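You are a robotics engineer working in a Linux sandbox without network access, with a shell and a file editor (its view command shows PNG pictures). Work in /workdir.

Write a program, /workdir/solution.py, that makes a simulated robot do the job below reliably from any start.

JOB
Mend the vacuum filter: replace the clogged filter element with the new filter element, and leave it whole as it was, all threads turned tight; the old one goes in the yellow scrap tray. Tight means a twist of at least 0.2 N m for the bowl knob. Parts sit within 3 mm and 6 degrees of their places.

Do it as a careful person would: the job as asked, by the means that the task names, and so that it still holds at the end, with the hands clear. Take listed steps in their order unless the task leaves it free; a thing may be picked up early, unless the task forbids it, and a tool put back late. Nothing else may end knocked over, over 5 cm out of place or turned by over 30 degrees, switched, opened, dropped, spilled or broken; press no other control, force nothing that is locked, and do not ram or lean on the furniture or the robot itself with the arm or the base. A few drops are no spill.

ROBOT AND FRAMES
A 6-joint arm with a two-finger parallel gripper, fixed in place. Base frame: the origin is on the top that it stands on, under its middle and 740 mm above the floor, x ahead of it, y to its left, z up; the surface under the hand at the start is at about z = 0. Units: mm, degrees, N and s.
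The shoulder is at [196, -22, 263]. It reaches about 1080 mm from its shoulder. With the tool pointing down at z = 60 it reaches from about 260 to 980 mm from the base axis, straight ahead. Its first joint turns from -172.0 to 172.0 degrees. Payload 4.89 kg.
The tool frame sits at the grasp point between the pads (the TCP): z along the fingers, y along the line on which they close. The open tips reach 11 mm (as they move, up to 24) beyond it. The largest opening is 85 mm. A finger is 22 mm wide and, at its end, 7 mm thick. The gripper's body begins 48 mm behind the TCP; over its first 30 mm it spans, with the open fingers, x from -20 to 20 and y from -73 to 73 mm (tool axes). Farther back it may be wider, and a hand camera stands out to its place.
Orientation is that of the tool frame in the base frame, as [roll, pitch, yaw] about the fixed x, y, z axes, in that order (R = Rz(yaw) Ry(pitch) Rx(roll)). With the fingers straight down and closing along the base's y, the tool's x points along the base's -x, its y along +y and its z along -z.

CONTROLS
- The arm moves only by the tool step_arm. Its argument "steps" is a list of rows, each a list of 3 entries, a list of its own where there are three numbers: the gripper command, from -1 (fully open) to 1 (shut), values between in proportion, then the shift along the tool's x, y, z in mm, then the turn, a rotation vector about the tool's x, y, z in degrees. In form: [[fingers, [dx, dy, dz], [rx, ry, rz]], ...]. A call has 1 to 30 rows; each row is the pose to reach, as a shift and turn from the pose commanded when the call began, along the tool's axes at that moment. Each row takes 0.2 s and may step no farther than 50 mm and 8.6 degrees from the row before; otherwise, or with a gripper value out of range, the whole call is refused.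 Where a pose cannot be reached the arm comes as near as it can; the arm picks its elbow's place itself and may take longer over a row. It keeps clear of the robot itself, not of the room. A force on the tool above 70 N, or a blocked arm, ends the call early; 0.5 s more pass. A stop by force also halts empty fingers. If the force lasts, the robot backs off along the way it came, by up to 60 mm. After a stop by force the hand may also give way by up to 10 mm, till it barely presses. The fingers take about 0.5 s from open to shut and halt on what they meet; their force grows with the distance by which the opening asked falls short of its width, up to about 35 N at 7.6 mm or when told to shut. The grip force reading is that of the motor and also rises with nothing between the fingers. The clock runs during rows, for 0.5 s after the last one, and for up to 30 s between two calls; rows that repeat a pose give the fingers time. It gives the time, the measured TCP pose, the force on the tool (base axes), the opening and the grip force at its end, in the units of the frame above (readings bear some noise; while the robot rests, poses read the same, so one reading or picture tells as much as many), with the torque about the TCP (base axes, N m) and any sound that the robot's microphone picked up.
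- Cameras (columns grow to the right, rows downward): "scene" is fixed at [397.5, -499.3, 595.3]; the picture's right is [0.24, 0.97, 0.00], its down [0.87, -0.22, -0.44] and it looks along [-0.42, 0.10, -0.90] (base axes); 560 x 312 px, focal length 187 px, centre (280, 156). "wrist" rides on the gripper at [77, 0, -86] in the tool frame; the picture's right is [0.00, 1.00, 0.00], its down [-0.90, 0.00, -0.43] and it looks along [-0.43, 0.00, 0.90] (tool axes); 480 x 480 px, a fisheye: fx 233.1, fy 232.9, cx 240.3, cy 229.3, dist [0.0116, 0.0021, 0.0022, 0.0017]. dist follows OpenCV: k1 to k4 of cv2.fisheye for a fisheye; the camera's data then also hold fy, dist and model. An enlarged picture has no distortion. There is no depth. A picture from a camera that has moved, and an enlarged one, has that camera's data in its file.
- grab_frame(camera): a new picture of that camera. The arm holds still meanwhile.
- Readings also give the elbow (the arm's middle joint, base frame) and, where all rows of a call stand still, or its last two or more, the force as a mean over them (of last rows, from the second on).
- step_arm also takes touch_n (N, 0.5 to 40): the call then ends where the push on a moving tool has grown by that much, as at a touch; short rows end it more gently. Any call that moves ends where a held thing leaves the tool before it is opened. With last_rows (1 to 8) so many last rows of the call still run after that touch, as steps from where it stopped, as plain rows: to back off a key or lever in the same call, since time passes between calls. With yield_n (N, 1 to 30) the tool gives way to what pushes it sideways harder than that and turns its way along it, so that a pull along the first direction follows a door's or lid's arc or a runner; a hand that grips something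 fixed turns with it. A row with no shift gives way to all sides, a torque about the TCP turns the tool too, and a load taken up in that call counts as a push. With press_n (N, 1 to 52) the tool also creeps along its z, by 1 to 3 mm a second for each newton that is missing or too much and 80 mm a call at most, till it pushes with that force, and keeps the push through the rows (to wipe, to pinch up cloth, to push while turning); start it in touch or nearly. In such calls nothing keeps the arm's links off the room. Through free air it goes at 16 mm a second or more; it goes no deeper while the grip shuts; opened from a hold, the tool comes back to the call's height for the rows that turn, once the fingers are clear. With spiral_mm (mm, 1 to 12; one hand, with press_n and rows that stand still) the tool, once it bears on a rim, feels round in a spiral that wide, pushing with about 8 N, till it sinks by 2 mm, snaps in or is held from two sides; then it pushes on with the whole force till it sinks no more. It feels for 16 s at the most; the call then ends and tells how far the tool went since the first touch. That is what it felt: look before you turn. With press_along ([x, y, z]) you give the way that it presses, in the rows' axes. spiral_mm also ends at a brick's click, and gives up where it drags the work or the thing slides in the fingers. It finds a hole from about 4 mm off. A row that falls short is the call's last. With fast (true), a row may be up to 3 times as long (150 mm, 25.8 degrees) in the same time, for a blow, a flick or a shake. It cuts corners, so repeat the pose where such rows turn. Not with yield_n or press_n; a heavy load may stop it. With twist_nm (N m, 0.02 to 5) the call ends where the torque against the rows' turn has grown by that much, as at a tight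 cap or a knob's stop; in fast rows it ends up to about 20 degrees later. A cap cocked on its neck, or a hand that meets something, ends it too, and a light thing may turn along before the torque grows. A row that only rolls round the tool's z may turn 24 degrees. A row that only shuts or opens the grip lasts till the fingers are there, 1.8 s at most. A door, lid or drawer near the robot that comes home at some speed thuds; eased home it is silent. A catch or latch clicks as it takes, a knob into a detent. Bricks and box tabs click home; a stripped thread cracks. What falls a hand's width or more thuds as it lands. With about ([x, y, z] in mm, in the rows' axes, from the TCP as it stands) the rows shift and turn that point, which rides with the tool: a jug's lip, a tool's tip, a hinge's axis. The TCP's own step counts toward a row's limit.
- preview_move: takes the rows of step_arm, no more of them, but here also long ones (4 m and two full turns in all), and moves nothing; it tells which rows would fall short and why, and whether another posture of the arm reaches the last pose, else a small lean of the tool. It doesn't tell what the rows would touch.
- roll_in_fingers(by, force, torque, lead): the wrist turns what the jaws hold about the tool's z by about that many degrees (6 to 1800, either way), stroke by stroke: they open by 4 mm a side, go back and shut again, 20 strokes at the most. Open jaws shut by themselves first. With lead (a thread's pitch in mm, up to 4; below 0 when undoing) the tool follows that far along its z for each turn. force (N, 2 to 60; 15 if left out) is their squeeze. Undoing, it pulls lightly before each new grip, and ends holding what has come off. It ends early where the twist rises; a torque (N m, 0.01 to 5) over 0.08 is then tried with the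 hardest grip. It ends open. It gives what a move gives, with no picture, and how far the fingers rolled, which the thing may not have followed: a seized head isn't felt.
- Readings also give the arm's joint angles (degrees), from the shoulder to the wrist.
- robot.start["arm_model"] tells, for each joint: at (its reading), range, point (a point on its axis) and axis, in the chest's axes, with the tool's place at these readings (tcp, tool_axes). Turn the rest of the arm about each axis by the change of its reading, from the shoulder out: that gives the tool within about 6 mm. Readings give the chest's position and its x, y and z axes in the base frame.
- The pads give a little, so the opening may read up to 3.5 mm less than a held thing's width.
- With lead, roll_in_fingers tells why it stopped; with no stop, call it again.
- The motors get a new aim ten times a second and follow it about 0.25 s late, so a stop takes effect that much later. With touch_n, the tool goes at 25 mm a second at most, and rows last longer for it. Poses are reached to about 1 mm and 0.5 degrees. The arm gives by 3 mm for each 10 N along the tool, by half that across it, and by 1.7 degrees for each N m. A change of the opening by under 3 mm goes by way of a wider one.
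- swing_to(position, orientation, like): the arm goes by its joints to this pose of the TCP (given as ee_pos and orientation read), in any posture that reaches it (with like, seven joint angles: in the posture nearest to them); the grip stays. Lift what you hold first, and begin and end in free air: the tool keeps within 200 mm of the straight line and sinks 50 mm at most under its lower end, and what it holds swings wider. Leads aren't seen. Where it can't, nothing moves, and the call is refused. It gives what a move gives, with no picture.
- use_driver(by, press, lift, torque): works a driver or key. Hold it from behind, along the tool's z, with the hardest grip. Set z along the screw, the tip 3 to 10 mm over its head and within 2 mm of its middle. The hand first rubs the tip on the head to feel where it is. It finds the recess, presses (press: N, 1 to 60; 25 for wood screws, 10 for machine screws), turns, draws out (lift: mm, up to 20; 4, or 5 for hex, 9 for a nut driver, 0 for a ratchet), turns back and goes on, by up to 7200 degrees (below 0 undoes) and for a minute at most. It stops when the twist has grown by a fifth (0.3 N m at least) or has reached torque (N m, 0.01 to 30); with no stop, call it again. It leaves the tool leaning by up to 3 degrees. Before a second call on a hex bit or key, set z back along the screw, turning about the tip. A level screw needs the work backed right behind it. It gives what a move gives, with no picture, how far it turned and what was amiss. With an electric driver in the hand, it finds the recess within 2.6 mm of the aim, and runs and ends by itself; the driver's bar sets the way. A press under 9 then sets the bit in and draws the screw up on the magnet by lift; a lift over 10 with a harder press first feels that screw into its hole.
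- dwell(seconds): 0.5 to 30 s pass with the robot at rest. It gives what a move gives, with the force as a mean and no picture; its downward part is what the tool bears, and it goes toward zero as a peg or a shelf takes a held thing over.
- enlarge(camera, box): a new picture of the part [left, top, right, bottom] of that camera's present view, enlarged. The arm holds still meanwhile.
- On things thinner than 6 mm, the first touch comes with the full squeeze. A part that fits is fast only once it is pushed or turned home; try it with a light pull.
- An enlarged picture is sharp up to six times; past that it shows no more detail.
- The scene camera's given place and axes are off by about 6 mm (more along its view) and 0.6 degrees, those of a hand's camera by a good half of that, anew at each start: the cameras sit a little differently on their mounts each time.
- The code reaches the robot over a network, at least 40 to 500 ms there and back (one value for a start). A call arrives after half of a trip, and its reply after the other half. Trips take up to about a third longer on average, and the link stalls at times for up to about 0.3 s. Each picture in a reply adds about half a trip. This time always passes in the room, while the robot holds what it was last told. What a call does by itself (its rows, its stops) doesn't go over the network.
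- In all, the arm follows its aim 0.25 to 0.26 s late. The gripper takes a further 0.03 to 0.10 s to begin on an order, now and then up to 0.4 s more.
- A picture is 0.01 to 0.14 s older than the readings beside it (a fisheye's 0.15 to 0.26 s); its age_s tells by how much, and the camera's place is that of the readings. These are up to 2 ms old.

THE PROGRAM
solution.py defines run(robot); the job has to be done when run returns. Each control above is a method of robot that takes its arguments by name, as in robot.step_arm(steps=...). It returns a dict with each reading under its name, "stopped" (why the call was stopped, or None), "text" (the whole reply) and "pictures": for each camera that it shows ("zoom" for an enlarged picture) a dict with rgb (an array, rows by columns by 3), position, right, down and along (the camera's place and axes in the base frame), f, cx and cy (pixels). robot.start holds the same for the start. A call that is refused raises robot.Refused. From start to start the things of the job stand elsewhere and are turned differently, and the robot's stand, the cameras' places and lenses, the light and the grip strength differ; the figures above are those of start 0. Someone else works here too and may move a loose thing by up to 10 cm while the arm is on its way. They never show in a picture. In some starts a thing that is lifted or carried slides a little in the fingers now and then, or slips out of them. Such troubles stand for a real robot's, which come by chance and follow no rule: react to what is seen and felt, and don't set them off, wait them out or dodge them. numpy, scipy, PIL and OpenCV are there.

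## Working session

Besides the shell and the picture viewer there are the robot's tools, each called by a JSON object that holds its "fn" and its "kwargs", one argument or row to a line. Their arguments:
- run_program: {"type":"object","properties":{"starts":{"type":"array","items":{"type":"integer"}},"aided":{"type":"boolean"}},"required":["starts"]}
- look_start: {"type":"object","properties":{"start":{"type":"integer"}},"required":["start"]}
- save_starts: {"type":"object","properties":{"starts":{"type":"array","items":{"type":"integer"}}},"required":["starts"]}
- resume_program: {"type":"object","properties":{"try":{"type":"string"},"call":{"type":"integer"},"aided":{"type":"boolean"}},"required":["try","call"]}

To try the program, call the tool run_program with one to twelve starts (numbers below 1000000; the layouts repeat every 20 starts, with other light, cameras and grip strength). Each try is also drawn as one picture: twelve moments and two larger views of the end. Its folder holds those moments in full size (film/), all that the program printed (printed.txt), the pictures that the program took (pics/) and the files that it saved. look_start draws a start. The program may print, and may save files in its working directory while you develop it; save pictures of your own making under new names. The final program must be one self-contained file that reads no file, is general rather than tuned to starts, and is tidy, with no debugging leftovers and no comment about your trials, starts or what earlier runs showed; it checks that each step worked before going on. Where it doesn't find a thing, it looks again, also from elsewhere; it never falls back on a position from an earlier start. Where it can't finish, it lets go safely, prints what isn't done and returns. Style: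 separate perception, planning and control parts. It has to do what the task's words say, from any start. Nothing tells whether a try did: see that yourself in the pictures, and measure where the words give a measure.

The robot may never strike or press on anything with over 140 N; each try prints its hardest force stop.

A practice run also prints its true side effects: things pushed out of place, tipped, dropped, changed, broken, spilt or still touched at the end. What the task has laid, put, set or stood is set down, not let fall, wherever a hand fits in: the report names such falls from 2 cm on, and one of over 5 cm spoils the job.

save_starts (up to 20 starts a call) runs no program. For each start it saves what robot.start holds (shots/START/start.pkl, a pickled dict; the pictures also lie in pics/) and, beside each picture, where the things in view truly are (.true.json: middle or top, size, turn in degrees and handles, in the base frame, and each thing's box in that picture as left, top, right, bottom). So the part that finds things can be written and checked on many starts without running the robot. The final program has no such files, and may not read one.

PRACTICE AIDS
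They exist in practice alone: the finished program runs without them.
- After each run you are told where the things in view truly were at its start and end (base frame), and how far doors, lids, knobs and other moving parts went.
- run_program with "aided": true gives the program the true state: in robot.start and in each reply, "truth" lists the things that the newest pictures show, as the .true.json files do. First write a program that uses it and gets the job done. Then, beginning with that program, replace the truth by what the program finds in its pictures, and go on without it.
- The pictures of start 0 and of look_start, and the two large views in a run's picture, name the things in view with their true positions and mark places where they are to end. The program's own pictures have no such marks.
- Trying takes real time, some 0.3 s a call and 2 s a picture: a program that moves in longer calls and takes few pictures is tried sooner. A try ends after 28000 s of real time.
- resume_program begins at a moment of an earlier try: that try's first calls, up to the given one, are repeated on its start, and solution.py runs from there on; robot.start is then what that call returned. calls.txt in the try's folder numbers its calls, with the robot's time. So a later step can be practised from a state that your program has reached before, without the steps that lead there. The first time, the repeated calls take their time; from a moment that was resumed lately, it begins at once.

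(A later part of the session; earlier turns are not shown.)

```bash
cd /workdir && cat src/f_plan.py src/g_arm.py
```

```text
# ======================================================================================
# Planning: the arm's geometry
# ======================================================================================

@dataclass
class Hand:
    """A pose of the tool, which leans, if at all, to or away from its camera's side."""
    position: np.ndarray
    yaw: float
    lean: float = 0.0

    @property
    def axes(self):
        return tool_down(self.yaw, self.lean)

    @property
    def wrist(self):
        return self.position - 242.0 * self.axes[:, 2]

    def at_height(self, z):
        return Hand(at(self.position, z), self.yaw, self.lean)

    def raised(self, length):
        return self.at_height(self.position[2] + length)

    def backed(self, length):
        return Hand(self.position - length * self.axes[:, 2], self.yaw, self.lean)


class Kinematics:
    """Joint geometry, from the arm model that the robot reports."""

    SWIVEL_RANGE = (-101.0, 100.0)      # beyond this the arm comes close to the robot's mast

    def __init__(self, start):
        self.model = start["arm_model"]
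        self.chest = np.array(start["chest position"], float)
        points = np.array(self.model["point"], float)
        self.pivot = points[0, :2] + self.chest[:2]
        self.side = abs((points[6] - points[0]) @ np.array(self.model["axis"][1], float))

    def forward(self, joints):
        position = np.array(self.model["tcp"], float)
        axes = np.array(self.model["tool_axes"], float).T
        for i in reversed(range(len(joints))):
            step = turn(np.array(self.model["axis"][i]) * (joints[i] - self.model["at"][i]))
            position = step @ (position - self.model["point"][i]) + self.model["point"][i]
            axes = step @ axes
        return position + self.chest, turn(rotvec_of(axes))

    def polar(self, xy):
        """First joint's angle and forward reach that put an upright tool over xy."""
        dx, dy = xy[0] - self.pivot[0], xy[1] - self.pivot[1]
        reach = np.sqrt(np.maximum(dx ** 2 + dy ** 2 - self.side ** 2, 1.0))
        return np.degrees(np.arctan2(dy, dx) - np.arctan2(self.side, reach)), reach

    def cartesian(self, swivel, reach):
        return self.pivot + reach * heading(swivel) + self.side * heading(swivel + 90.0)

    def roll(self, xy, yaw):
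        """Last joint's angle for a tool over xy with its camera towards yaw."""
        return float(wrap(self.polar(xy)[0] + 180.0 - yaw))

    def upright(self, xy, z, roll=0.0):
        return Hand(at(xy, z), float(self.polar(xy)[0] + 180.0 - roll))

    def viewpoint(self, xy, z, ahead=0.0, roll=0.0):
        """An upright hand in easy reach, with xy lying some way ahead on its camera's side."""
        swivel, reach = self.polar(xy[:2] - ahead * heading(self.upright(xy, z, roll).yaw))
        return self.upright(self.cartesian(np.clip(swivel, *self.SWIVEL_RANGE), np.clip(reach, 290.0, 800.0)), z, roll)

    def arc(self, start, end, step=40.0):
        """A path round the base that keeps the last joint away from its stops."""
        ends = np.array([[*self.polar(hand.position), hand.position[2], self.roll(hand.position, hand.yaw),
                          hand.lean] for hand in (start, end)])
        change = ends[1] - ends[0]
        length = np.linalg.norm([np.radians(change[0]) * (ends[:, 1].max() + 50.0), change[1], change[2]])
        count = int(max(1, np.ceil(length / step), np.ceil(np.hypot(change[0] - change[3], change[4]) / 7.5)))
        return [Hand(at(self.cartesian(swivel, reach), z), swivel + 180.0 - roll, lean)
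                for swivel, reach, z, roll, lean in np.linspace(*ends, count + 1)[1:-1]] + [end]

    def balls(self, hand, gap):
        """Balls (x, y, z, radius) that fill the fingers, the gripper, its camera and the wrist."""
        tip, half = tip_reach(gap), gap / 2.0
        finger = [(x, half + radius, tip - back, radius) for x in (-7.0, 0.0, 7.0)
                  for back, radius in ((3.5, 3.5), (11.0, 4.0), (20.0, 5.0), (30.0, 7.0))]
        finger += [(0.0, half + 14.0, tip - 48.0, 15.0), (0.0, max(half + 10.0, 43.0), -65.0, 20.0)]
        local = np.array([*finger, *((x, -y, z, radius) for x, y, z, radius in finger),
                          (0, 0, -68, 20), (0, 0, -115, 42), (0, 0, -165, 45), (0, 0, -210, 50), (0, 0, -242, 58),
                          (45, 0, -115, 25), (80, 0, -98, 24)], float)
        axes, wrist = hand.axes, hand.wrist
        sideways = at(heading(self.polar(wrist)[0] + 90.0), 0.0)
        knuckle = np.cross(sideways, axes[:, 2])
        knuckle = wrist + 100.0 * knuckle / np.linalg.norm(knuckle)
        housings = [[*(knuckle - length * sideways), 60.0] for length in (-15.0, 60.0, 135.0)]
        return np.vstack([np.c_[hand.position + local[:, :3] @ axes.T, local[:, 3]], housings])


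# ======================================================================================
# Planning: what stands on the bench
# ======================================================================================

def block(xy, top, margin=0.0, size=(0.0, 0.0), yaw=0.0):
    """An upright obstacle: a rectangle, grown by a margin all round."""
    return np.array([xy[0], xy[1], *heading(yaw), size[0] / 2.0, size[1] / 2.0, margin, top])


def clearances(blocks, balls):
    """Distance from each ball to the nearest block."""
    x, y, c, s, half_length, half_width, margin, top = blocks.T
    dx, dy = balls[:, :1] - x, balls[:, 1:2] - y
    beside = np.hypot(np.maximum(np.abs(dx * c + dy * s) - half_length, 0.0),
                      np.maximum(np.abs(dy * c - dx * s) - half_width, 0.0)) - margin
    return np.hypot(np.maximum(beside, 0.0), np.maximum(balls[:, 2:3] - top, 0.0)).min(axis=1) - balls[:, 3]


class Bench:
    """What is known about the filter, the tray and the loose parts."""

    def __init__(self):
        self.head = None
        self.tray = None
        self.stack = {OLD_ELEMENT, BAFFLE, BOWL, RING, KNOB}
        self.loose = {}
        self.overview = None

    def blocks(self, without=None):
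        head, tray = self.head, self.tray
        blocks = [block(head.xy, PLATE_TOP, size=PLATE_SIZE, yaw=head.yaw),
                  block(head.xy, BODY_TOP, size=BODY_SIZE, yaw=head.yaw),
                  block(head.xy, 34.0, 9.0, (FITTING_SPAN, 0.0), head.yaw),
                  block(head.xy, ROD_TOP, ROD_END.radius)]
        blocks += [block(head.xy, part.seat + part.height, part.radius) for part in self.stack - {without}]
        length, width = TRAY_SIZE - 7.0
        for side in (-0.5, 0.5):
            blocks.append(block(tray.point(side * length, 0.0), TRAY_TOP, 4.0, (0.0, width), tray.yaw))
            blocks.append(block(tray.point(0.0, side * width), TRAY_TOP, 4.0, (length, 0.0), tray.yaw))
        for part, pose in self.loose.items():
            if part is not without:
                top = pose.centre[2] + part.depth_below_centre(180.0 - pose.tilt)
                blocks.append(block(pose.centre, top, 0.0, (part.height, 2.0 * part.radius), bearing(pose.axis))
                              if abs(pose.axis[2]) < 0.7 else block(pose.centre, top, part.radius))
        return np.array(blocks)

    def floors(self, xy):
        """Heights on which a part may rest at xy."""
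        if self.head.covers(xy, BODY_SIZE + 10.0):
            return [BODY_TOP, PLATE_TOP]
        if self.head.covers(xy, PLATE_SIZE + 10.0):
            return [PLATE_TOP, 0.0]
        return [TRAY_FLOOR] if self.tray.covers(xy, TRAY_SIZE) else [0.0, 6.0]

    def unseen(self, balls):
        """Share of the low balls whose place the overview has not shown to be empty."""
        bottoms = balls[:, :3] - balls[:, 3:] * UP
        return float(np.mean((bottoms[:, 2] < 200.0) & ~over_mat(self.overview, bottoms)))

    def free_spots(self, part, origin, kin):
        """Places on bare mat with room for the part, each with a merit."""
        bare = over_mat(self.overview, np.dstack([GRID, np.zeros(GRID.shape[:2])]))
        bare = ndimage.binary_opening(ndimage.binary_closing(bare), iterations=3)
        border = cv2.convexHull(np.float32(GRID[bare]))
        room = (ndimage.distance_transform_edt(bare) * CELL)[::6, ::6].ravel()
        spots = GRID[::6, ::6].reshape(-1, 2)
        spots, room = spots[room > part.reach + 10.0], room[room > part.reach + 10.0]
        apart = clearances(self.blocks(part), np.c_[spots, np.zeros(len(spots)), np.full(len(spots), part.radius)])
        swivel, reach = kin.polar(spots.T)
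        good = (apart > 30.0) & (swivel > kin.SWIVEL_RANGE[0] + 2.0) & (reach > 320.0) & (reach < 760.0)
        inland = [cv2.pointPolygonTest(border, tuple(spot), True) for spot in spots.tolist()]
        merit = (0.5 * np.minimum(room, 70.0) + 0.5 * np.minimum(apart, 60.0) + 0.15 * np.minimum(inland, 220.0)
                 - 0.15 * np.linalg.norm(spots - self.head.xy, axis=1)
                 - 0.15 * np.linalg.norm(spots - origin[:2], axis=1))
        chosen = []
        for index in np.flatnonzero(good)[np.argsort(-merit[good])]:
            if len(chosen) < 30 and all(distance(spots[index], other) > 30.0 for _, other in chosen):
                chosen.append((merit[index], spots[index]))
        return chosen


# ======================================================================================
# Planning: grasps and set-downs
# ======================================================================================

MAX_LEAN = 45.5
LEANS = (0.0, 9.0, -9.0, 18.0, -18.0, 30.0, -30.0, MAX_LEAN, -MAX_LEAN)
CLEAR_HEIGHT = ROD_TOP + 18.0       # nothing on the bench near the work reaches this high


@dataclass
class Grasp:
    hand: Hand
    held: Pose              # the part's pose in the tool's frame
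    width: float            # the part's width between the pads
    opening: float
    release_lean: float = 0.0
    direct: bool = True     # the part is upright and can go on the rod as it is held
    merit: float = 0.0

    def standoff(self, part):
        """How far back along the fingers the hand is well clear of the part."""
        return tip_reach(self.width) - self.held.centre[2] + part.depth_below_centre(self.held.tilt) + 20.0

    def hand_for(self, centre, yaw, lean=0.0):
        """The hand that has the held part's centre at a given place."""
        return Hand(centre - tool_down(yaw, lean) @ self.held.centre, yaw, lean)


@dataclass
class Placing:
    hand: Hand
    pose: Pose
    merit: float


def upright_grasp(part, centre, yaw, play=22.0):
    width = 2.0 * max(drum.radius for drum in part.drums if drum.top > part.hold)
    held = Pose(np.array([0.0, 0.0, tip_reach(width) + part.hold - part.height / 2.0]), -UP)
    return Grasp(Hand(centre + held.centre[2] * UP, yaw), held, width, min(width + play, 85.0))


def pinch(part, axis, leans):
    """Where in the tool's frame to hold a part's centre, and its width there.

    The pads are to cover as much of the line of contact as the floor allows at each lean.
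    """
    tilts = [Pose(UP, tool_down(0.0, lean) @ axis).tilt for lean in leans]
    drums = [drum for drum in part.drums if max(tilts) > 5.0 or drum.top > part.hold]
    radius = max(drum.radius for drum in drums)
    ledge = max([0.0] + [drum.top for drum in part.drums if drum.radius > radius])
    drums = [drum for drum in drums if drum.radius > radius - 1.0]
    width = part.height if abs(axis[1]) > 0.5 else 2.0 * radius
    tip = tip_reach(width)
    line = np.linspace(drums[0].bottom, drums[-1].top, 25) - part.height / 2.0
    x, z = (grid.ravel() for grid in np.meshgrid(np.arange(-24.0, 25.0), np.arange(-8.0, 52.0)))
    on_pad = ((np.abs(x[:, None] + line * axis[0]) < 9.5)
              & (np.abs(z[:, None] + line * axis[2] - (tip - 17.5)) < 16.0))
    covered = on_pad.mean(axis=1) * np.ptp(line)
    above_floor = np.min([part.depth_below_centre(tilt) - ledge + (z - tip) * c + x * s - 11.0 * abs(s)
                          for tilt, (c, s) in zip(tilts, map(heading, leans))], axis=0)
    merit = np.minimum(covered, 22.0) + 0.4 * np.minimum(above_floor, 6.0) - 0.25 * np.hypot(x, z - tip + 12.0)
    merit[(above_floor < 2.0) | (covered < 3.0) | (z < part.reach - 44.0)] = -np.inf
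    best = merit.argmax()
    return (np.array([x[best], 0.0, z[best]]), width) if np.isfinite(merit[best]) else None


def ways_to_hold(part, pose, righting):
    """Yaw, lean, lean at release, the part's axis in the tool's frame, and the way's worth."""
    tilt = part.rest_near(pose.tilt)
    lower = max([0.0] + [rest for rest in part.rests if rest < tilt])
    slack = 3.0 if lower else part.rights_from
    if tilt % 180.0:
        along = bearing(pose.axis)
        planes = [(along, tilt), (along + 180.0, -tilt)]
        planes += [(yaw, -signed) for yaw, signed in planes if part.reversible]
    else:
        planes = list(product(np.arange(0.0, 360.0, 15.0), {tilt, -tilt}))
    for (yaw, signed), lean in product(planes, LEANS):
        c, s = heading(signed - lean)
        axis = np.array([s, 0.0, -c])
        yield yaw, lean, lean, axis, 0.0
        for release_lean in {lean - np.sign(signed) * (tilt - lower), *LEANS} if righting and tilt else ():
            short = (signed - lean + release_lean) * np.sign(signed) - lower
            if abs(release_lean) <= MAX_LEAN and -0.1 < short <= slack:
                yield yaw, lean, release_lean, axis, 90.0 - 0.6 * min(short, 30.0) - 0.1 * short
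    if tilt == 90.0:
        for side, lean in product((-1.0, 1.0), LEANS):
            yield bearing(pose.axis) + 90.0 * side, lean, 0.0, np.array([0.0, side, 0.0]), -15.0


class Planner:
    def __init__(self, kin, bench):
        self.kin, self.bench = kin, bench

    def rate(self, hand, gap, blocks):
        """Merit of a hand pose and of the way in to it; minus infinity if it hits something."""
        balls = self.kin.balls(hand, gap)
        backward = np.r_[-hand.axes[:, 2], 0.0]
        room = clearances(blocks, np.vstack([balls + length * backward for length in (0.0, 25.0, 50.0)])).min()
        swivel, reach = self.kin.polar(hand.wrist)
        roll = abs(self.kin.roll(hand.wrist, hand.yaw))
        if room < 0.5 or roll > 155.0 or not 230.0 < reach < 900.0:
            return -np.inf
        narrow = clearances(blocks, balls[balls[:, 3] > 10.0]).min()
        return (6.0 * np.log(min(room, 15.0) * min(narrow, 45.0)) - 0.04 * roll - 0.35 * abs(hand.lean)
                - 3.0 * max(self.kin.SWIVEL_RANGE[0] - swivel, 0.0) - 15.0 * self.bench.unseen(balls))

    def grasps(self, part, pose, righting=True):
        """Grasps of a loose part, best first. One that rights a fallen part beats one that moves it."""
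        blocks, pinches, found = self.bench.blocks(part), {}, []
        level = self.stands_level(part, pose, blocks)
        for yaw, lean, release_lean, axis, worth in ways_to_hold(part, pose, righting):
            if lean == 0.0 and pose.tilt < 10.0:
                grasp = upright_grasp(part, pose.centre, yaw)
                held, width, direct = grasp.held, grasp.width, level
            else:
                key = (lean, release_lean, *axis)
                if key not in pinches:
                    pinches[key] = pinch(part, axis, (lean, release_lean))
                if pinches[key] is None:
                    continue
                held, width, direct = Pose(pinches[key][0], axis), pinches[key][1], False
            hand = Hand(pose.centre - tool_down(yaw, lean) @ held.centre, yaw, lean)
            for play, cost in ((22.0, 0.0), (9.0, 6.0)):
                opening = min(width + play, 85.0)
                merit = self.rate(hand, opening, blocks) + worth + 60.0 * direct - cost
                if np.isfinite(merit):
                    found.append(Grasp(hand, held, width, opening, release_lean, direct, merit))
        return sorted(found, key=lambda grasp: -grasp.merit)

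    @staticmethod
    def stands_level(part, pose, blocks):
        """False for a part that may be propped up on something."""
        foot = pose.centre[2] - part.height / 2.0
        return foot < 9.0 and clearances(blocks, np.array([[*pose.centre[:2], 0.0, part.radius]]))[0] > 2.0

    def placings(self, part, grasp, spots, floor=0.0):
        """Ways to set the grasped part down on one of the spots, best first."""
        blocks, found = self.bench.blocks(part), []
        for (worth, xy), yaw in product(spots, np.arange(0.0, 360.0, 22.5)):
            pose = Pose(UP, tool_down(yaw, grasp.release_lean) @ grasp.held.axis)
            pose.centre = at(xy, floor + part.depth_below_centre(pose.tilt))
            hand = grasp.hand_for(pose.centre, yaw, grasp.release_lean)
            merit = 0.5 * worth + self.rate(hand, min(grasp.width + 22.0, 85.0), blocks)
            if np.isfinite(merit):
                if part.rest_near(pose.tilt) % 180.0 and not floor:
                    merit += self.rate_next_grasp(pose, grasp.opening, blocks)
                found.append(Placing(hand, pose, merit))
        return sorted(found, key=lambda placing: -placing.merit)

    def rate_next_grasp(self, pose, gap, blocks):
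        """Room for the leaning grasp that is to right a part which is set down lying."""
        along = bearing(pose.axis)
        return max(-60.0, *(self.rate(Hand(pose.centre, yaw, lean).backed(10.0), gap, blocks)
                            for yaw, lean in ((along, MAX_LEAN), (along + 180.0, -MAX_LEAN))))

    def carrying_height(self, part, grasp, start, end):
        """Lowest height of the TCP at which a held part passes safely from one pose to another."""
        blocks = self.bench.blocks(part)
        drop = max(part.depth_below_centre(Pose(UP, hand.axes @ grasp.held.axis).tilt)
                   - (hand.axes @ grasp.held.centre)[2] for hand in (start, end))
        for bottom in (35.0, 60.0, 100.0):
            path = self.kin.arc(start.at_height(bottom + drop), end.at_height(bottom + drop), 20.0)
            load = np.array([[*(hand.position + hand.axes @ grasp.held.centre), part.reach] for hand in path])
            balls = np.vstack([load, *(self.kin.balls(hand, grasp.width) for hand in path)])
            if clearances(blocks, balls).min() > 10.0 and (bottom > 50.0 or self.bench.unseen(load) < 0.5):
                return bottom + drop
        return CLEAR_HEIGHT + drop


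# ======================================================================================
# Control: the arm
# ======================================================================================

TRANSIT = 190.0         # height of the TCP at which the empty hand clears everything


class Trouble(Exception):
    """A step did not work out."""


class Arm:
    """Moves in base coordinates, on top of the robot's tool-relative rows."""

    MAX_ROWS = 30
    MAX_GAP = 85.0

    def __init__(self, robot):
        self.robot = robot
        self.kin = Kinematics(robot.start)
        self.state = robot.start
        self.aim, self.aim_axes = self.position, self.axes
        self.fingers = -1.0
        self.held_width = 0.0

    @property
    def position(self):
        return np.array(self.state["ee_pos"], float)

    @property
    def axes(self):
        return Rotation.from_euler("xyz", self.state["orientation"], degrees=True).as_matrix()

    @property
    def hand(self):
        return Hand(self.aim, *yaw_and_lean(self.aim_axes))

    @property
    def gap(self):
        return float(self.state["finger_gap"])

    @property
    def joints(self):
        return np.array(self.state["joint angles"], float)

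    def said(self, words):
        return words in self.state["text"]

    def call(self, name, **arguments):
        """Use a control; notices when a held part is gone."""
        self.state = getattr(self.robot, name)(**arguments)
        if self.held_width and (self.gap < self.held_width - 6.0 or self.said("left the tool")):
            self.held_width = 0.0
            self.adopt_measured_pose()
            raise Trouble("the part slipped out of the fingers")

    def adopt_measured_pose(self):
        self.aim, self.aim_axes = self.position, self.axes

    def rows(self, path):
        return [[self.fingers, (self.aim_axes.T @ (hand.position - self.aim)).tolist(),
                 rotvec_of(self.aim_axes.T @ hand.axes).tolist()] for hand in path]

    def follow(self, path, **options):
        """Run through the poses. True if the last one was reached without a stop."""
        for first in range(0, len(path), self.MAX_ROWS):
            chunk, origin = path[first:first + self.MAX_ROWS], self.aim
            self.call("step_arm", steps=self.rows(chunk), **options)
            self.aim, self.aim_axes = chunk[-1].position, chunk[-1].axes
            if self.state["stopped"] or self.said("stopped in row"):
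                self.resume_from(origin)
                return False
            if np.linalg.norm(self.position - self.aim) > 10.0:
                self.adopt_measured_pose()
                return False
            if np.linalg.norm(self.state["force"]) < 2.5:
                self.blend_in_reading()
        return True

    def resume_from(self, origin):
        """Work out where a stop has left the commanded pose."""
        line = self.aim - origin
        self.aim = origin + line * ((self.position - origin) @ line) / max(line @ line, 1e-9)
        if not self.said("on the row's line") or np.linalg.norm(self.aim - self.position) > 4.0:
            self.adopt_measured_pose()

    def blend_in_reading(self):
        """The commanded pose is not reported; keep its estimate tied to the readings."""
        self.aim = self.aim + 0.35 * (self.position - self.aim)
        self.aim_axes = self.aim_axes @ turn(0.35 * rotvec_of(self.aim_axes.T @ self.axes))

    @staticmethod
    def line(start, end, step):
        """A straight path between two poses of about the same orientation."""
        count = int(max(1, np.ceil(np.linalg.norm(end.position - start.position) / step)))
        return [replace(end, position=position) for position in np.linspace(start.position, end.position, count + 1)[1:]]

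    def route(self, goal, height, step):
        """Up to a safe height, round to above the goal, and down to it."""
        start = self.hand
        lifted, above = (hand.at_height(max(hand.position[2], height)) for hand in (start, goal))
        path = self.kin.arc(lifted, above, step)
        if start.position[2] < height - 1.0:
            path = self.line(start, lifted, step) + [lifted] + path
        if goal.position[2] < height:
            path += [above] + self.line(above, goal, step)
        return path

    def travel(self, goal, height=TRANSIT, step=38.0):
        if not self.follow(self.route(goal, height, step)):
            raise Trouble("the arm was stopped on its way")

    def move(self, goal, step=20.0):
        if not self.follow(self.line(self.hand, goal, step)):
            raise Trouble("the arm was stopped on its way")

    def feel(self, goal, force, step=5.0):
        """Move straight and slowly towards the goal. True if something was touched on the way."""
        return not self.follow(self.line(self.hand, goal, step), touch_n=force)

    def can_reach(self, goal, standoff):
        """Ask the robot whether it could come down to a pose."""
        path = self.route(goal.backed(standoff), TRANSIT, 45.0) + [goal]
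        picks = np.unique(np.linspace(0, len(path) - 1, self.MAX_ROWS).round().astype(int))
        try:
            return "fall short" not in self.robot.preview_move(steps=self.rows([path[i] for i in picks]))["text"]
        except self.robot.Refused:
            return False

    def set_gap(self, gap):
        """Choose the opening that the next rows will ask for."""
        self.fingers = float(np.clip(1.0 - 2.0 * gap / self.MAX_GAP, -1.0, 1.0))

    def stand(self, rows=1, **options):
        self.call("step_arm", steps=[[self.fingers, [0.0, 0.0, 0.0], [0.0, 0.0, 0.0]]] * rows, **options)

    def open(self, gap):
        self.held_width = 0.0
        self.set_gap(gap)
        self.stand()

    def grip(self, width):
        """Shut the fingers on something of the given width."""
        self.set_gap(0.0)
        self.stand()
        if not -4.5 < self.gap - width < 3.0:
            raise Trouble("the fingers did not close on the part")
        self.held_width = width

    def roll(self, by, **options):
        """Turn the knob on its thread with the fingers."""
        self.held_width = 0.0
        self.call("roll_in_fingers", by=by, lead=THREAD_PITCH if by > 0 else -THREAD_PITCH, force=25.0, **options)
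        self.adopt_measured_pose()
        self.set_gap(self.gap)

    def unfold(self):
        """From a backward-folded posture, swing clear of the mast and over the top."""
        if self.joints[1] > -60.0:
            return
        swivel, shoulder, _, elbow = self.joints[:4]
        clear = min(swivel, 20.0)
        route = [((swivel + clear) / 2.0, shoulder + 4.0, elbow), (clear, -80.0, 82.0),
                 (clear, -48.0, 82.0), (clear - 10.0, -20.0, 100.0), (clear - 45.0, -12.0, 105.0)]
        for swivel, shoulder, elbow in route:
            joints = [swivel, shoulder, 0.0, elbow, shoulder + elbow, 90.0, max(swivel, 0.0)]
            position, axes = self.kin.forward(joints)
            angles = Rotation.from_matrix(axes).as_euler("xyz", degrees=True)
            try:
                self.call("swing_to", position=position.tolist(), orientation=angles.tolist(),
                          like=[float(joint) for joint in joints])
            except self.robot.Refused:
                continue
        self.adopt_measured_pose()
        if self.joints[1] < -60.0:
            raise Trouble("the arm could not be unfolded")
```

```bash
cd /workdir && cat src/h_look.py src/i_job.py
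```

```text
# ======================================================================================
# Control: looking
# ======================================================================================

class HandCamera:
    """Takes pictures with the wrist camera, and knows where it sits on the hand."""

    def __init__(self, robot, arm):
        self.robot, self.arm = robot, arm
        self.sample = robot.start["pictures"]["wrist"]
        self.offset = arm.axes.T @ (self.sample["position"] - arm.position)
        self.facing = arm.axes.T @ camera_axes(self.sample)
        self.mat = USUAL_MAT

    @property
    def place(self):
        return self.arm.position + self.arm.axes @ self.offset, self.arm.axes @ self.facing

    def correct(self, mount):
        self.offset = self.offset + self.facing @ mount[:3]
        self.facing = self.facing @ turn(mount[3:])

    def wide(self):
        picture = self.robot.grab_frame(camera="wrist")["pictures"]["wrist"]
        self.mat = mat_colour(picture["rgb"], self.mat)
        return View(picture, *self.place, self.mat)

    def zoom(self, point, radius):
        lens = Lens(self.sample, *self.place)
        half = int(np.clip(radius * lens.scale(point), 40, 150))
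        u, v = np.clip(lens.project(point), half, lens.size - half).astype(int).tolist()
        reply = self.robot.enlarge(camera="wrist", box=[u - half, v - half, u + half, v + half])
        return View(reply["pictures"]["zoom"], *self.place, self.mat)


class Scout:
    """Takes the camera to where things can be seen, and keeps the bench's record up to date."""

    SEARCH_HEIGHT = 390.0
    INSPECTION_HEIGHT = 220.0
    SEARCH_STOPS = ((0, 0), (0, 110), (0, -110), (24, 0), (-24, 0), (55, 0), (-55, 0), (95, 0), (-95, 0), (140, 0))

    def __init__(self, robot, arm, bench):
        self.robot, self.arm, self.bench, self.kin = robot, arm, bench, arm.kin
        self.camera = HandCamera(robot, arm)
        self.doubted = None

    def go(self, hand):
        if not self.arm.held_width:
            self.arm.set_gap(Arm.MAX_GAP)
        self.arm.travel(hand, min(hand.position[2], self.SEARCH_HEIGHT))

    def look_around(self, xy, stops=None):
        """Wide views, first from over xy and then from ever farther to its sides."""
        swivel, reach = self.kin.polar(xy)
        visited = []
        for aside, roll in self.SEARCH_STOPS[:stops]:
            place = self.kin.cartesian(swivel + aside, min(reach, 450.0) if aside else reach)
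            hand = self.kin.viewpoint(place, self.SEARCH_HEIGHT, 40.0, roll)
            if aside and any(distance(hand.position, other) < 80.0 for other in visited):
                continue
            visited.append(hand.position)
            self.go(hand)
            yield self.camera.wide(), roll

    def first_glance(self):
        """A place near the work: the filter or the tray in a start picture, or under the hand."""
        pictures = self.robot.start["pictures"].values()
        views = [View(picture, picture["position"], camera_axes(picture), mat_colour(picture["rgb"], USUAL_MAT))
                 for picture in pictures]
        found = [find_head(view) for view in views] + [find_tray(view, 60.0) for view in views]
        return next((thing.xy for thing in found if thing),
                    self.kin.cartesian(self.kin.polar(self.arm.position)[0], 450.0))

    def find_filter(self, near):
        for view, _ in self.look_around(near):
            head = find_head(view)
            if head:
                self.bench.head, self.bench.overview = head, view
                return
        raise Trouble("the filter was not found")

    def find_tray(self, near):
        for view, _ in self.look_around(near):
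            if self.update_tray(view):
                return
        raise Trouble("the scrap tray was not found")

    def update_tray(self, view):
        tray = find_tray(view)
        self.bench.tray = tray or self.bench.tray
        return tray is not None

    def take_overview(self):
        self.bench.overview, _ = next(self.look_around(self.bench.head.xy))

    def calibrate(self):
        """Find the hand camera's true mount and the filter's axis from sightings of the knob."""
        head, sightings = self.bench.head, []
        for z, ahead, roll in ((260.0, 0.0, 0.0), (200.0, 70.0, 0.0), (TRANSIT, 0.0, 120.0),
                               (TRANSIT, 0.0, 0.0), (TRANSIT, 0.0, -120.0)):
            self.go(self.kin.viewpoint(head.xy, z, ahead, roll))
            view = self.camera.zoom(at(head.xy, ROD_TOP), 40.0)
            knob = confirm([view], KNOB, standing(KNOB, head.xy, KNOB.seat), 16.0, give=5.0)
            knob = refine([view], KNOB, Pose(knob.centre, UP), (3.0, 3.0, 5.0), 0.2, reach=1.5)
            if knob.score > GLIMPSED:
                sightings.append((view, knob.centre))
        if len(sightings) < 4:
            raise Trouble("the knob was not seen on the filter")
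        mount, head.xy, worst = solve_mount(sightings, KNOB.seat + KNOB.height / 2.0)
        if worst > 12.0:
            raise Trouble("the sightings of the knob disagree")
        self.camera.correct(mount)

    def on_rod(self, part):
        """The part's pose if it is on the rod, else None. Measures the rod's place anew."""
        for span in (8.0, 14.0):
            head, views = self.bench.head, []
            for ahead in (70.0, 0.0) if part is KNOB else (0.0,):
                self.go(self.kin.viewpoint(head.xy, TRANSIT, ahead))
                views.append(self.camera.zoom(at(head.xy, max(part.seat, 115.0)), 52.0))
            rod = confirm(views, ROD_END, standing(ROD_END, head.xy, ROD_END.seat), span, give=0.2)
            if rod.score > RECOGNISED:
                head.xy = rod.centre[:2]
            feet = [part.seat, part.perch] + ([THREAD_START] if part is KNOB else [])
            play = 1.5 if rod.score > RECOGNISED and part is not KNOB else span
            pose = best_of(confirm(views, part, standing(part, head.xy, foot), play, 2.5) for foot in feet)
            if pose.score > (FAINT if part.clear else RECOGNISED):
                if part is KNOB:
                    head.xy = pose.centre[:2]
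                return pose
            if rod.score > RECOGNISED:
                return None
            self.find_filter(head.xy)
        raise Trouble("the filter's rod was not seen")

    def inspect(self, part, xy, roll=0.0, expected=None):
        """The pose near xy that best suits two close views; its score tells if the part is there."""
        views = []
        for ahead in (-60.0, 90.0):
            self.go(self.kin.viewpoint(xy, self.INSPECTION_HEIGHT, ahead, roll))
            views.append(self.camera.zoom(at(xy, part.height / 2.0), part.reach + 25.0))
        pose = confirm(views, part, expected, 12.0, give=0.3) if expected else None
        if pose is None or pose.score < CERTAIN:
            found = recognise_resting(views, part, xy, self.bench.floors(xy))
            pose = found if pose is None or found.score > pose.score + 0.05 else pose
        twin = {OLD_ELEMENT: NEW_ELEMENT, NEW_ELEMENT: OLD_ELEMENT}.get(part)
        if twin and settle(views, twin, pose, 0.3).score > pose.score:
            pose.score = 0.0
        return pose

    def locate(self, part, near):
        """Pose of a loose part: where it was left, or else wherever it has got to."""
        pose = self.bench.loose.pop(part, None)
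        if pose:
            near = pose.centre
            pose = self.inspect(part, near, expected=pose)
        if pose is None or pose.score < (RECOGNISED if part.clear else CERTAIN):
            pose = self.search(part, near)
        self.bench.loose[part] = pose
        return pose

    def search(self, part, near):
        """Look for a part from more and more places; a weak match counts only after many."""
        tried, found = [], []
        for stop, (view, roll) in enumerate(self.look_around(near, stops=7)):
            places = [(merit * self.plausibility(xy, near, tried), xy) for merit, xy in candidates(view, part)]
            glimpses = []
            for _, xy in sorted(places, key=lambda place: -place[0])[:8]:
                close = self.camera.zoom(at(xy, part.height / 2.0), part.reach + 35.0)
                glimpses.append(recognise([close], part, xy, self.bench.floors(xy)[0], 24.0, give=4.0))
                tried.append(xy)
                if glimpses[-1].score > CERTAIN and not self.is_taken(glimpses[-1].centre):
                    break
            for glimpse in sorted(glimpses, key=lambda pose: -pose.score)[:3]:
                if glimpse.score > GLIMPSED:
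                    found.append(self.inspect(part, glimpse.centre, roll))
                    if found[-1].score > CERTAIN:
                        return found[-1]
            if found and best_of(found).score > max(CERTAIN - 0.05 * (stop + part.clear), RECOGNISED):
                return best_of(found)
        raise Trouble(f"the {part.name} was not found")

    def is_taken(self, xy):
        return any(distance(xy, pose.centre) < 22.0 for pose in self.bench.loose.values())

    def plausibility(self, xy, near, tried):
        """How promising a place is: near to where the part was, and not explained otherwise."""
        if not 250.0 < self.kin.polar(xy)[1] < 900.0:
            return 0.0
        doubts = self.is_taken(xy) + sum(distance(xy, other) < 20.0 for other in tried)
        on_head = self.bench.head.covers(xy, PLATE_SIZE + 20.0)
        return np.exp(-distance(xy, near) / 600.0) * 0.4 ** doubts * (0.55 if on_head else 1.0)

    def recheck(self, part, pose):
        """A last look from close by; the part may have been moved since it was located."""
        view = self.camera.zoom(pose.centre, part.reach + 15.0)
        seen = confirm([view], part, pose, 8.0, give=0.3)
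        if seen.score > GLIMPSED and distance(seen.centre, pose.centre) < 4.0:
            return settle([*pose.views, view], part, Pose(at(seen.centre, pose.centre[2]), pose.axis), 0.3)
        doubted, self.doubted = self.doubted, pose.centre
        if doubted is not None and distance(doubted, pose.centre) < 3.0:
            return pose
        raise Trouble(f"the {part.name} is no longer where it was")


# ======================================================================================
# Control: handling the parts
# ======================================================================================

class Handler:
    """Picks parts up, sets them down, and moves them along the rod."""

    TIGHTENING_TORQUE = 0.4

    def __init__(self, arm, scout, planner, bench):
        self.arm, self.scout, self.planner, self.bench = arm, scout, planner, bench
        self.part = None
        self.grasp = None

    @property
    def foot(self):
        """Height of the foot of the part that is held upright."""
        return self.arm.position[2] - self.grasp.held.centre[2] - self.part.height / 2.0

    def over_rod(self, foot):
        """The hand that has the held part on the rod's axis with its foot at a height."""
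        centre = standing(self.part, self.bench.head.xy, foot).centre
        return self.grasp.hand_for(centre, self.arm.kin.upright(centre, 0.0).yaw)

    def first_reachable(self, options, standoff):
        """The best of the grasps or placings that the arm can get to."""
        failed = []
        for option in options:
            if len(failed) < 25 and all(np.linalg.norm(option.hand.wrist - wrist) > 12.0 for wrist in failed):
                if self.arm.can_reach(option.hand, standoff):
                    return option
                failed.append(option.hand.wrist)
        raise Trouble("there is no room for the hand")

    def choose_grasp(self, part, pose, righting=True):
        return self.first_reachable(self.planner.grasps(part, pose, righting), 40.0)

    def choose_spot(self, part, grasp):
        spots = self.bench.free_spots(part, grasp.hand.position, self.arm.kin)
        return self.first_reachable(self.planner.placings(part, grasp, spots), 40.0)

    def close_on(self, part, centre, grasp):
        """From the standoff, go in round the part and grip it."""
        hand = grasp.hand_for(centre, grasp.hand.yaw, grasp.hand.lean)
        self.arm.move(hand.backed(grasp.standoff(part) - 12.0))
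        self.part, self.grasp = part, grasp
        if self.arm.feel(hand, 5.0) and np.linalg.norm(self.arm.position - hand.position) > 3.0:
            raise Trouble(f"the fingers met something on the way to the {part.name}")
        self.arm.grip(grasp.width)
        held = self.arm.axes.T @ (centre - self.arm.position) * [1.0, 0.0, 1.0]
        self.grasp = replace(grasp, held=Pose(held, grasp.held.axis))

    def pick(self, part, grasp):
        """Grip a loose part that has just been located."""
        self.arm.set_gap(grasp.opening)
        self.arm.travel(grasp.hand.backed(grasp.standoff(part)))
        self.close_on(part, self.scout.recheck(part, self.bench.loose[part]).centre, grasp)
        del self.bench.loose[part]

    def pick_from_rod(self, part, pose):
        """Grip a part that has just been seen on the rod; the knob is also unscrewed."""
        foot = pose.centre[2] - part.height / 2.0
        centre = standing(part, self.bench.head.xy, part.seat if abs(foot - part.seat) < 5.0 else foot).centre
        grasp = upright_grasp(part, centre, self.arm.kin.upright(centre, 0.0).yaw)
        self.arm.set_gap(grasp.opening)
        self.arm.travel(grasp.hand.backed(grasp.standoff(part)), TRANSIT - 3.0)
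        self.close_on(part, centre, grasp)
        if part is KNOB and foot < KNOB.perch - 3.0:
            self.unscrew()
        self.bench.stack.discard(part)

    def unscrew(self):
        highest = self.over_rod(ROD_TOP + 8.0).position[2]
        for turn_number in range(8):
            self.arm.roll(-1800.0, **({} if turn_number else {"torque": 1.0}))
            if self.arm.said("come off"):
                self.arm.grip(self.grasp.width)
                return
            if self.arm.position[2] > highest:
                break
        raise Trouble("the knob did not come off")

    def lift_off_rod(self):
        self.arm.move(self.arm.hand.raised(8.0), step=4.0)
        self.arm.move(self.arm.hand.raised(CLEAR_HEIGHT - self.foot), step=20.0)

    def set_down(self, placing, height):
        """Carry the held part to its place with the TCP at a height, and lower it till it bears."""
        hand = self.grasp.hand_for(placing.pose.centre, placing.hand.yaw, placing.hand.lean)
        self.arm.travel(hand.raised(16.0), height, step=30.0)
        if not self.arm.feel(hand.raised(-45.0), 3.0, step=3.0):
            raise Trouble(f"the {self.part.name} found nothing to rest on")
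        tilt = self.part.rest_near(placing.pose.tilt)
        c, s = heading(tilt)
        floor = placing.pose.centre[2] - self.part.depth_below_centre(placing.pose.tilt)
        self.bench.loose[self.part] = Pose(at(placing.pose.centre, floor + self.part.depth_below_centre(tilt)),
                                           at(s * heading(bearing(placing.pose.axis)), c))
        self.release()

    def release(self):
        self.arm.open(min(self.grasp.width + 22.0, Arm.MAX_GAP))
        self.arm.move(self.arm.hand.backed(self.grasp.standoff(self.part)), step=12.0)
        self.part = None

    def thread_on(self):
        """Carry the held part over the rod and slide it down to its seat."""
        above = self.over_rod(CLEAR_HEIGHT)
        self.arm.travel(above, above.position[2], step=30.0)
        self.arm.move(self.over_rod(CLEAR_HEIGHT - 5.0))
        self.seat()

    def seat(self):
        """Lower the held part along the rod, feeling round for the hole wherever it catches."""
        part = self.part
        seat, slack = (THREAD_START, 3.0) if part is KNOB else (part.seat, 12.0)
        for spiral in (4.0, 4.0, 7.0, None):
            if not self.arm.feel(self.arm.hand.raised(seat - 8.0 - self.foot), 4.0, step=4.0):
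                raise Trouble(f"the {part.name} did not meet its seat")
            if self.foot < seat + slack:
                break
            if spiral is None:
                raise Trouble(f"the {part.name} does not go down the rod")
            self.arm.stand(3, press_n=10.0, spiral_mm=spiral)
            self.arm.adopt_measured_pose()
            if self.foot < seat + slack:
                break
        if part is not KNOB:
            self.arm.feel(self.arm.hand.raised(-4.0), 6.0, step=1.0)
        self.bench.stack.add(part)

    def tighten(self):
        lowest = self.over_rod(KNOB.seat - 14.0).position[2]
        while self.arm.position[2] > lowest:
            height = self.arm.position[2]
            self.arm.roll(1800.0, torque=self.TIGHTENING_TORQUE)
            if self.arm.said("rose to the torque"):
                return
            if self.arm.position[2] > height - 0.5:
                break
        raise Trouble("the knob did not get tight")


# ======================================================================================
# Control: the job
# ======================================================================================

class Job:
    """The steps of the repair. Each one starts from what it finds, so that it can be repeated."""

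    TRIES = 6

    def __init__(self, robot):
        self.robot, self.bench, self.arm = robot, Bench(), Arm(robot)
        self.planner = Planner(self.arm.kin, self.bench)
        self.scout = Scout(robot, self.arm, self.bench)
        self.handler = Handler(self.arm, self.scout, self.planner, self.bench)
        self.last_held_at = None

    def steps(self):
        yield "find the filter, the scrap tray and the new element", self.survey
        for part in (KNOB, RING, BOWL, BAFFLE):
            yield f"take off the {part.name}", partial(self.take_off, part)
        yield "set the clogged element in the scrap tray", self.scrap
        for part in (NEW_ELEMENT, BAFFLE, BOWL, RING):
            yield f"fit the {part.name}", partial(self.fit, part)
        yield "fit and tighten the knob", partial(self.fit, KNOB)

    def run(self):
        steps = list(self.steps())
        for index, (_, step) in enumerate(steps):
            trouble = self.persist(step)
            if trouble:
                print(f"Stopped because {trouble}. Not done: " + "; ".join(name for name, _ in steps[index:]) + ".")
                break
        else:
            print("The filter has its new element, the knob is tight, and the old element is in the scrap tray.")
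        self.persist(self.withdraw)

    def persist(self, step):
        """Try a step till it works. Returns the last trouble if it never does."""
        for _ in range(self.TRIES):
            try:
                step()
                return None
            except (Trouble, self.robot.Refused) as error:
                trouble = error
                self.free_hand()
        return trouble

    def free_hand(self):
        """After trouble: set down what is still held, open the fingers and rise."""
        handler, arm = self.handler, self.arm
        if handler.part is None:
            return
        try:
            if arm.held_width:
                self.put_aside()
        except (Trouble, self.robot.Refused):
            pass
        if handler.part is not None:
            self.last_held_at = arm.position
            arm.open(min(handler.grasp.width + 22.0, Arm.MAX_GAP))
            arm.follow(arm.line(arm.hand, arm.hand.backed(handler.grasp.standoff(handler.part)), 12.0))
            handler.part = None
            arm.call("dwell", seconds=2.0)

    def put_aside(self):
        handler = self.handler
        part, grasp = handler.part, replace(handler.grasp, hand=self.arm.hand, release_lean=self.arm.hand.lean)
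        if distance(self.arm.position, self.bench.head.xy) < 25.0:
            handler.lift_off_rod()
        self.bench.stack.discard(part)
        placing = handler.choose_spot(part, grasp)
        handler.set_down(placing, self.planner.carrying_height(part, grasp, grasp.hand, placing.hand))

    def withdraw(self):
        self.arm.set_gap(Arm.MAX_GAP)
        self.arm.move(self.arm.hand.at_height(max(self.arm.position[2], 280.0)))

    def survey(self):
        self.arm.unfold()
        self.scout.find_filter(self.scout.first_glance())
        self.scout.calibrate()
        self.scout.take_overview()
        if not self.scout.update_tray(self.bench.overview):
            self.scout.find_tray(self.bench.head.xy)
        self.scout.locate(NEW_ELEMENT, self.bench.head.xy)

    def still_on_rod(self, part):
        """The part's pose on the rod, unless it is known or seen to be elsewhere."""
        pose = None if part in self.bench.loose else self.scout.on_rod(part)
        if pose is None:
            self.bench.stack.discard(part)
        return pose

    def locate(self, part):
        return self.scout.locate(part, self.bench.head.xy if self.last_held_at is None else self.last_held_at)

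    def shift(self, part, grasp, placing):
        height = self.planner.carrying_height(part, grasp, grasp.hand, placing.hand)
        self.handler.pick(part, grasp)
        self.handler.set_down(placing, height)

    def stand_up(self, part):
        """Get a loose part to stand where it can be taken from straight above; returns that grasp."""
        for _ in range(6):
            grasp = self.handler.choose_grasp(part, self.locate(part))
            if grasp.direct:
                return grasp
            self.scout.take_overview()
            self.shift(part, grasp, self.handler.choose_spot(part, grasp))
        raise Trouble(f"the {part.name} could not be stood up")

    def take_off(self, part):
        if part not in self.bench.loose:
            self.scout.take_overview()
        pose = self.still_on_rod(part)
        if pose:
            placing = self.handler.choose_spot(part, upright_grasp(part, pose.centre, self.arm.hand.yaw))
            self.handler.pick_from_rod(part, pose)
            self.handler.lift_off_rod()
            self.handler.set_down(placing, self.arm.hand.position[2])
        self.stand_up(part)

    def scrap(self):
        part, handler = OLD_ELEMENT, self.handler
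        self.scout.find_tray(self.bench.tray.xy)
        pose = self.still_on_rod(part)
        grasp = (upright_grasp(part, pose.centre, self.arm.hand.yaw) if pose
                 else handler.choose_grasp(part, self.locate(part), righting=False))
        placing = handler.first_reachable(self.planner.placings(part, grasp, [(0.0, self.bench.tray.xy)], TRAY_FLOOR), 40.0)
        if pose:
            handler.pick_from_rod(part, pose)
            handler.lift_off_rod()
            handler.set_down(placing, self.arm.hand.position[2])
        else:
            self.shift(part, grasp, placing)
        self.scout.find_tray(self.bench.tray.xy)
        if not self.bench.tray.covers(self.locate(part).centre, TRAY_SIZE - 2.0 * part.radius):
            raise Trouble("the clogged element is not in the tray")

    def fit(self, part):
        handler = self.handler
        pose = self.still_on_rod(part)
        if pose:
            handler.pick_from_rod(part, pose)
            self.arm.move(self.arm.hand.raised(8.0), step=4.0)
            handler.seat()
        else:
            handler.pick(part, self.stand_up(part))
            handler.thread_on()
        if part is KNOB:
            handler.tighten()
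        handler.release()
        pose = self.scout.on_rod(part)
        if pose is None or abs(pose.centre[2] - part.height / 2.0 - part.seat) > (2.5 if part is KNOB else 8.0):
            raise Trouble(f"the {part.name} is not on its seat")


def run(robot):
    Job(robot).run()
```

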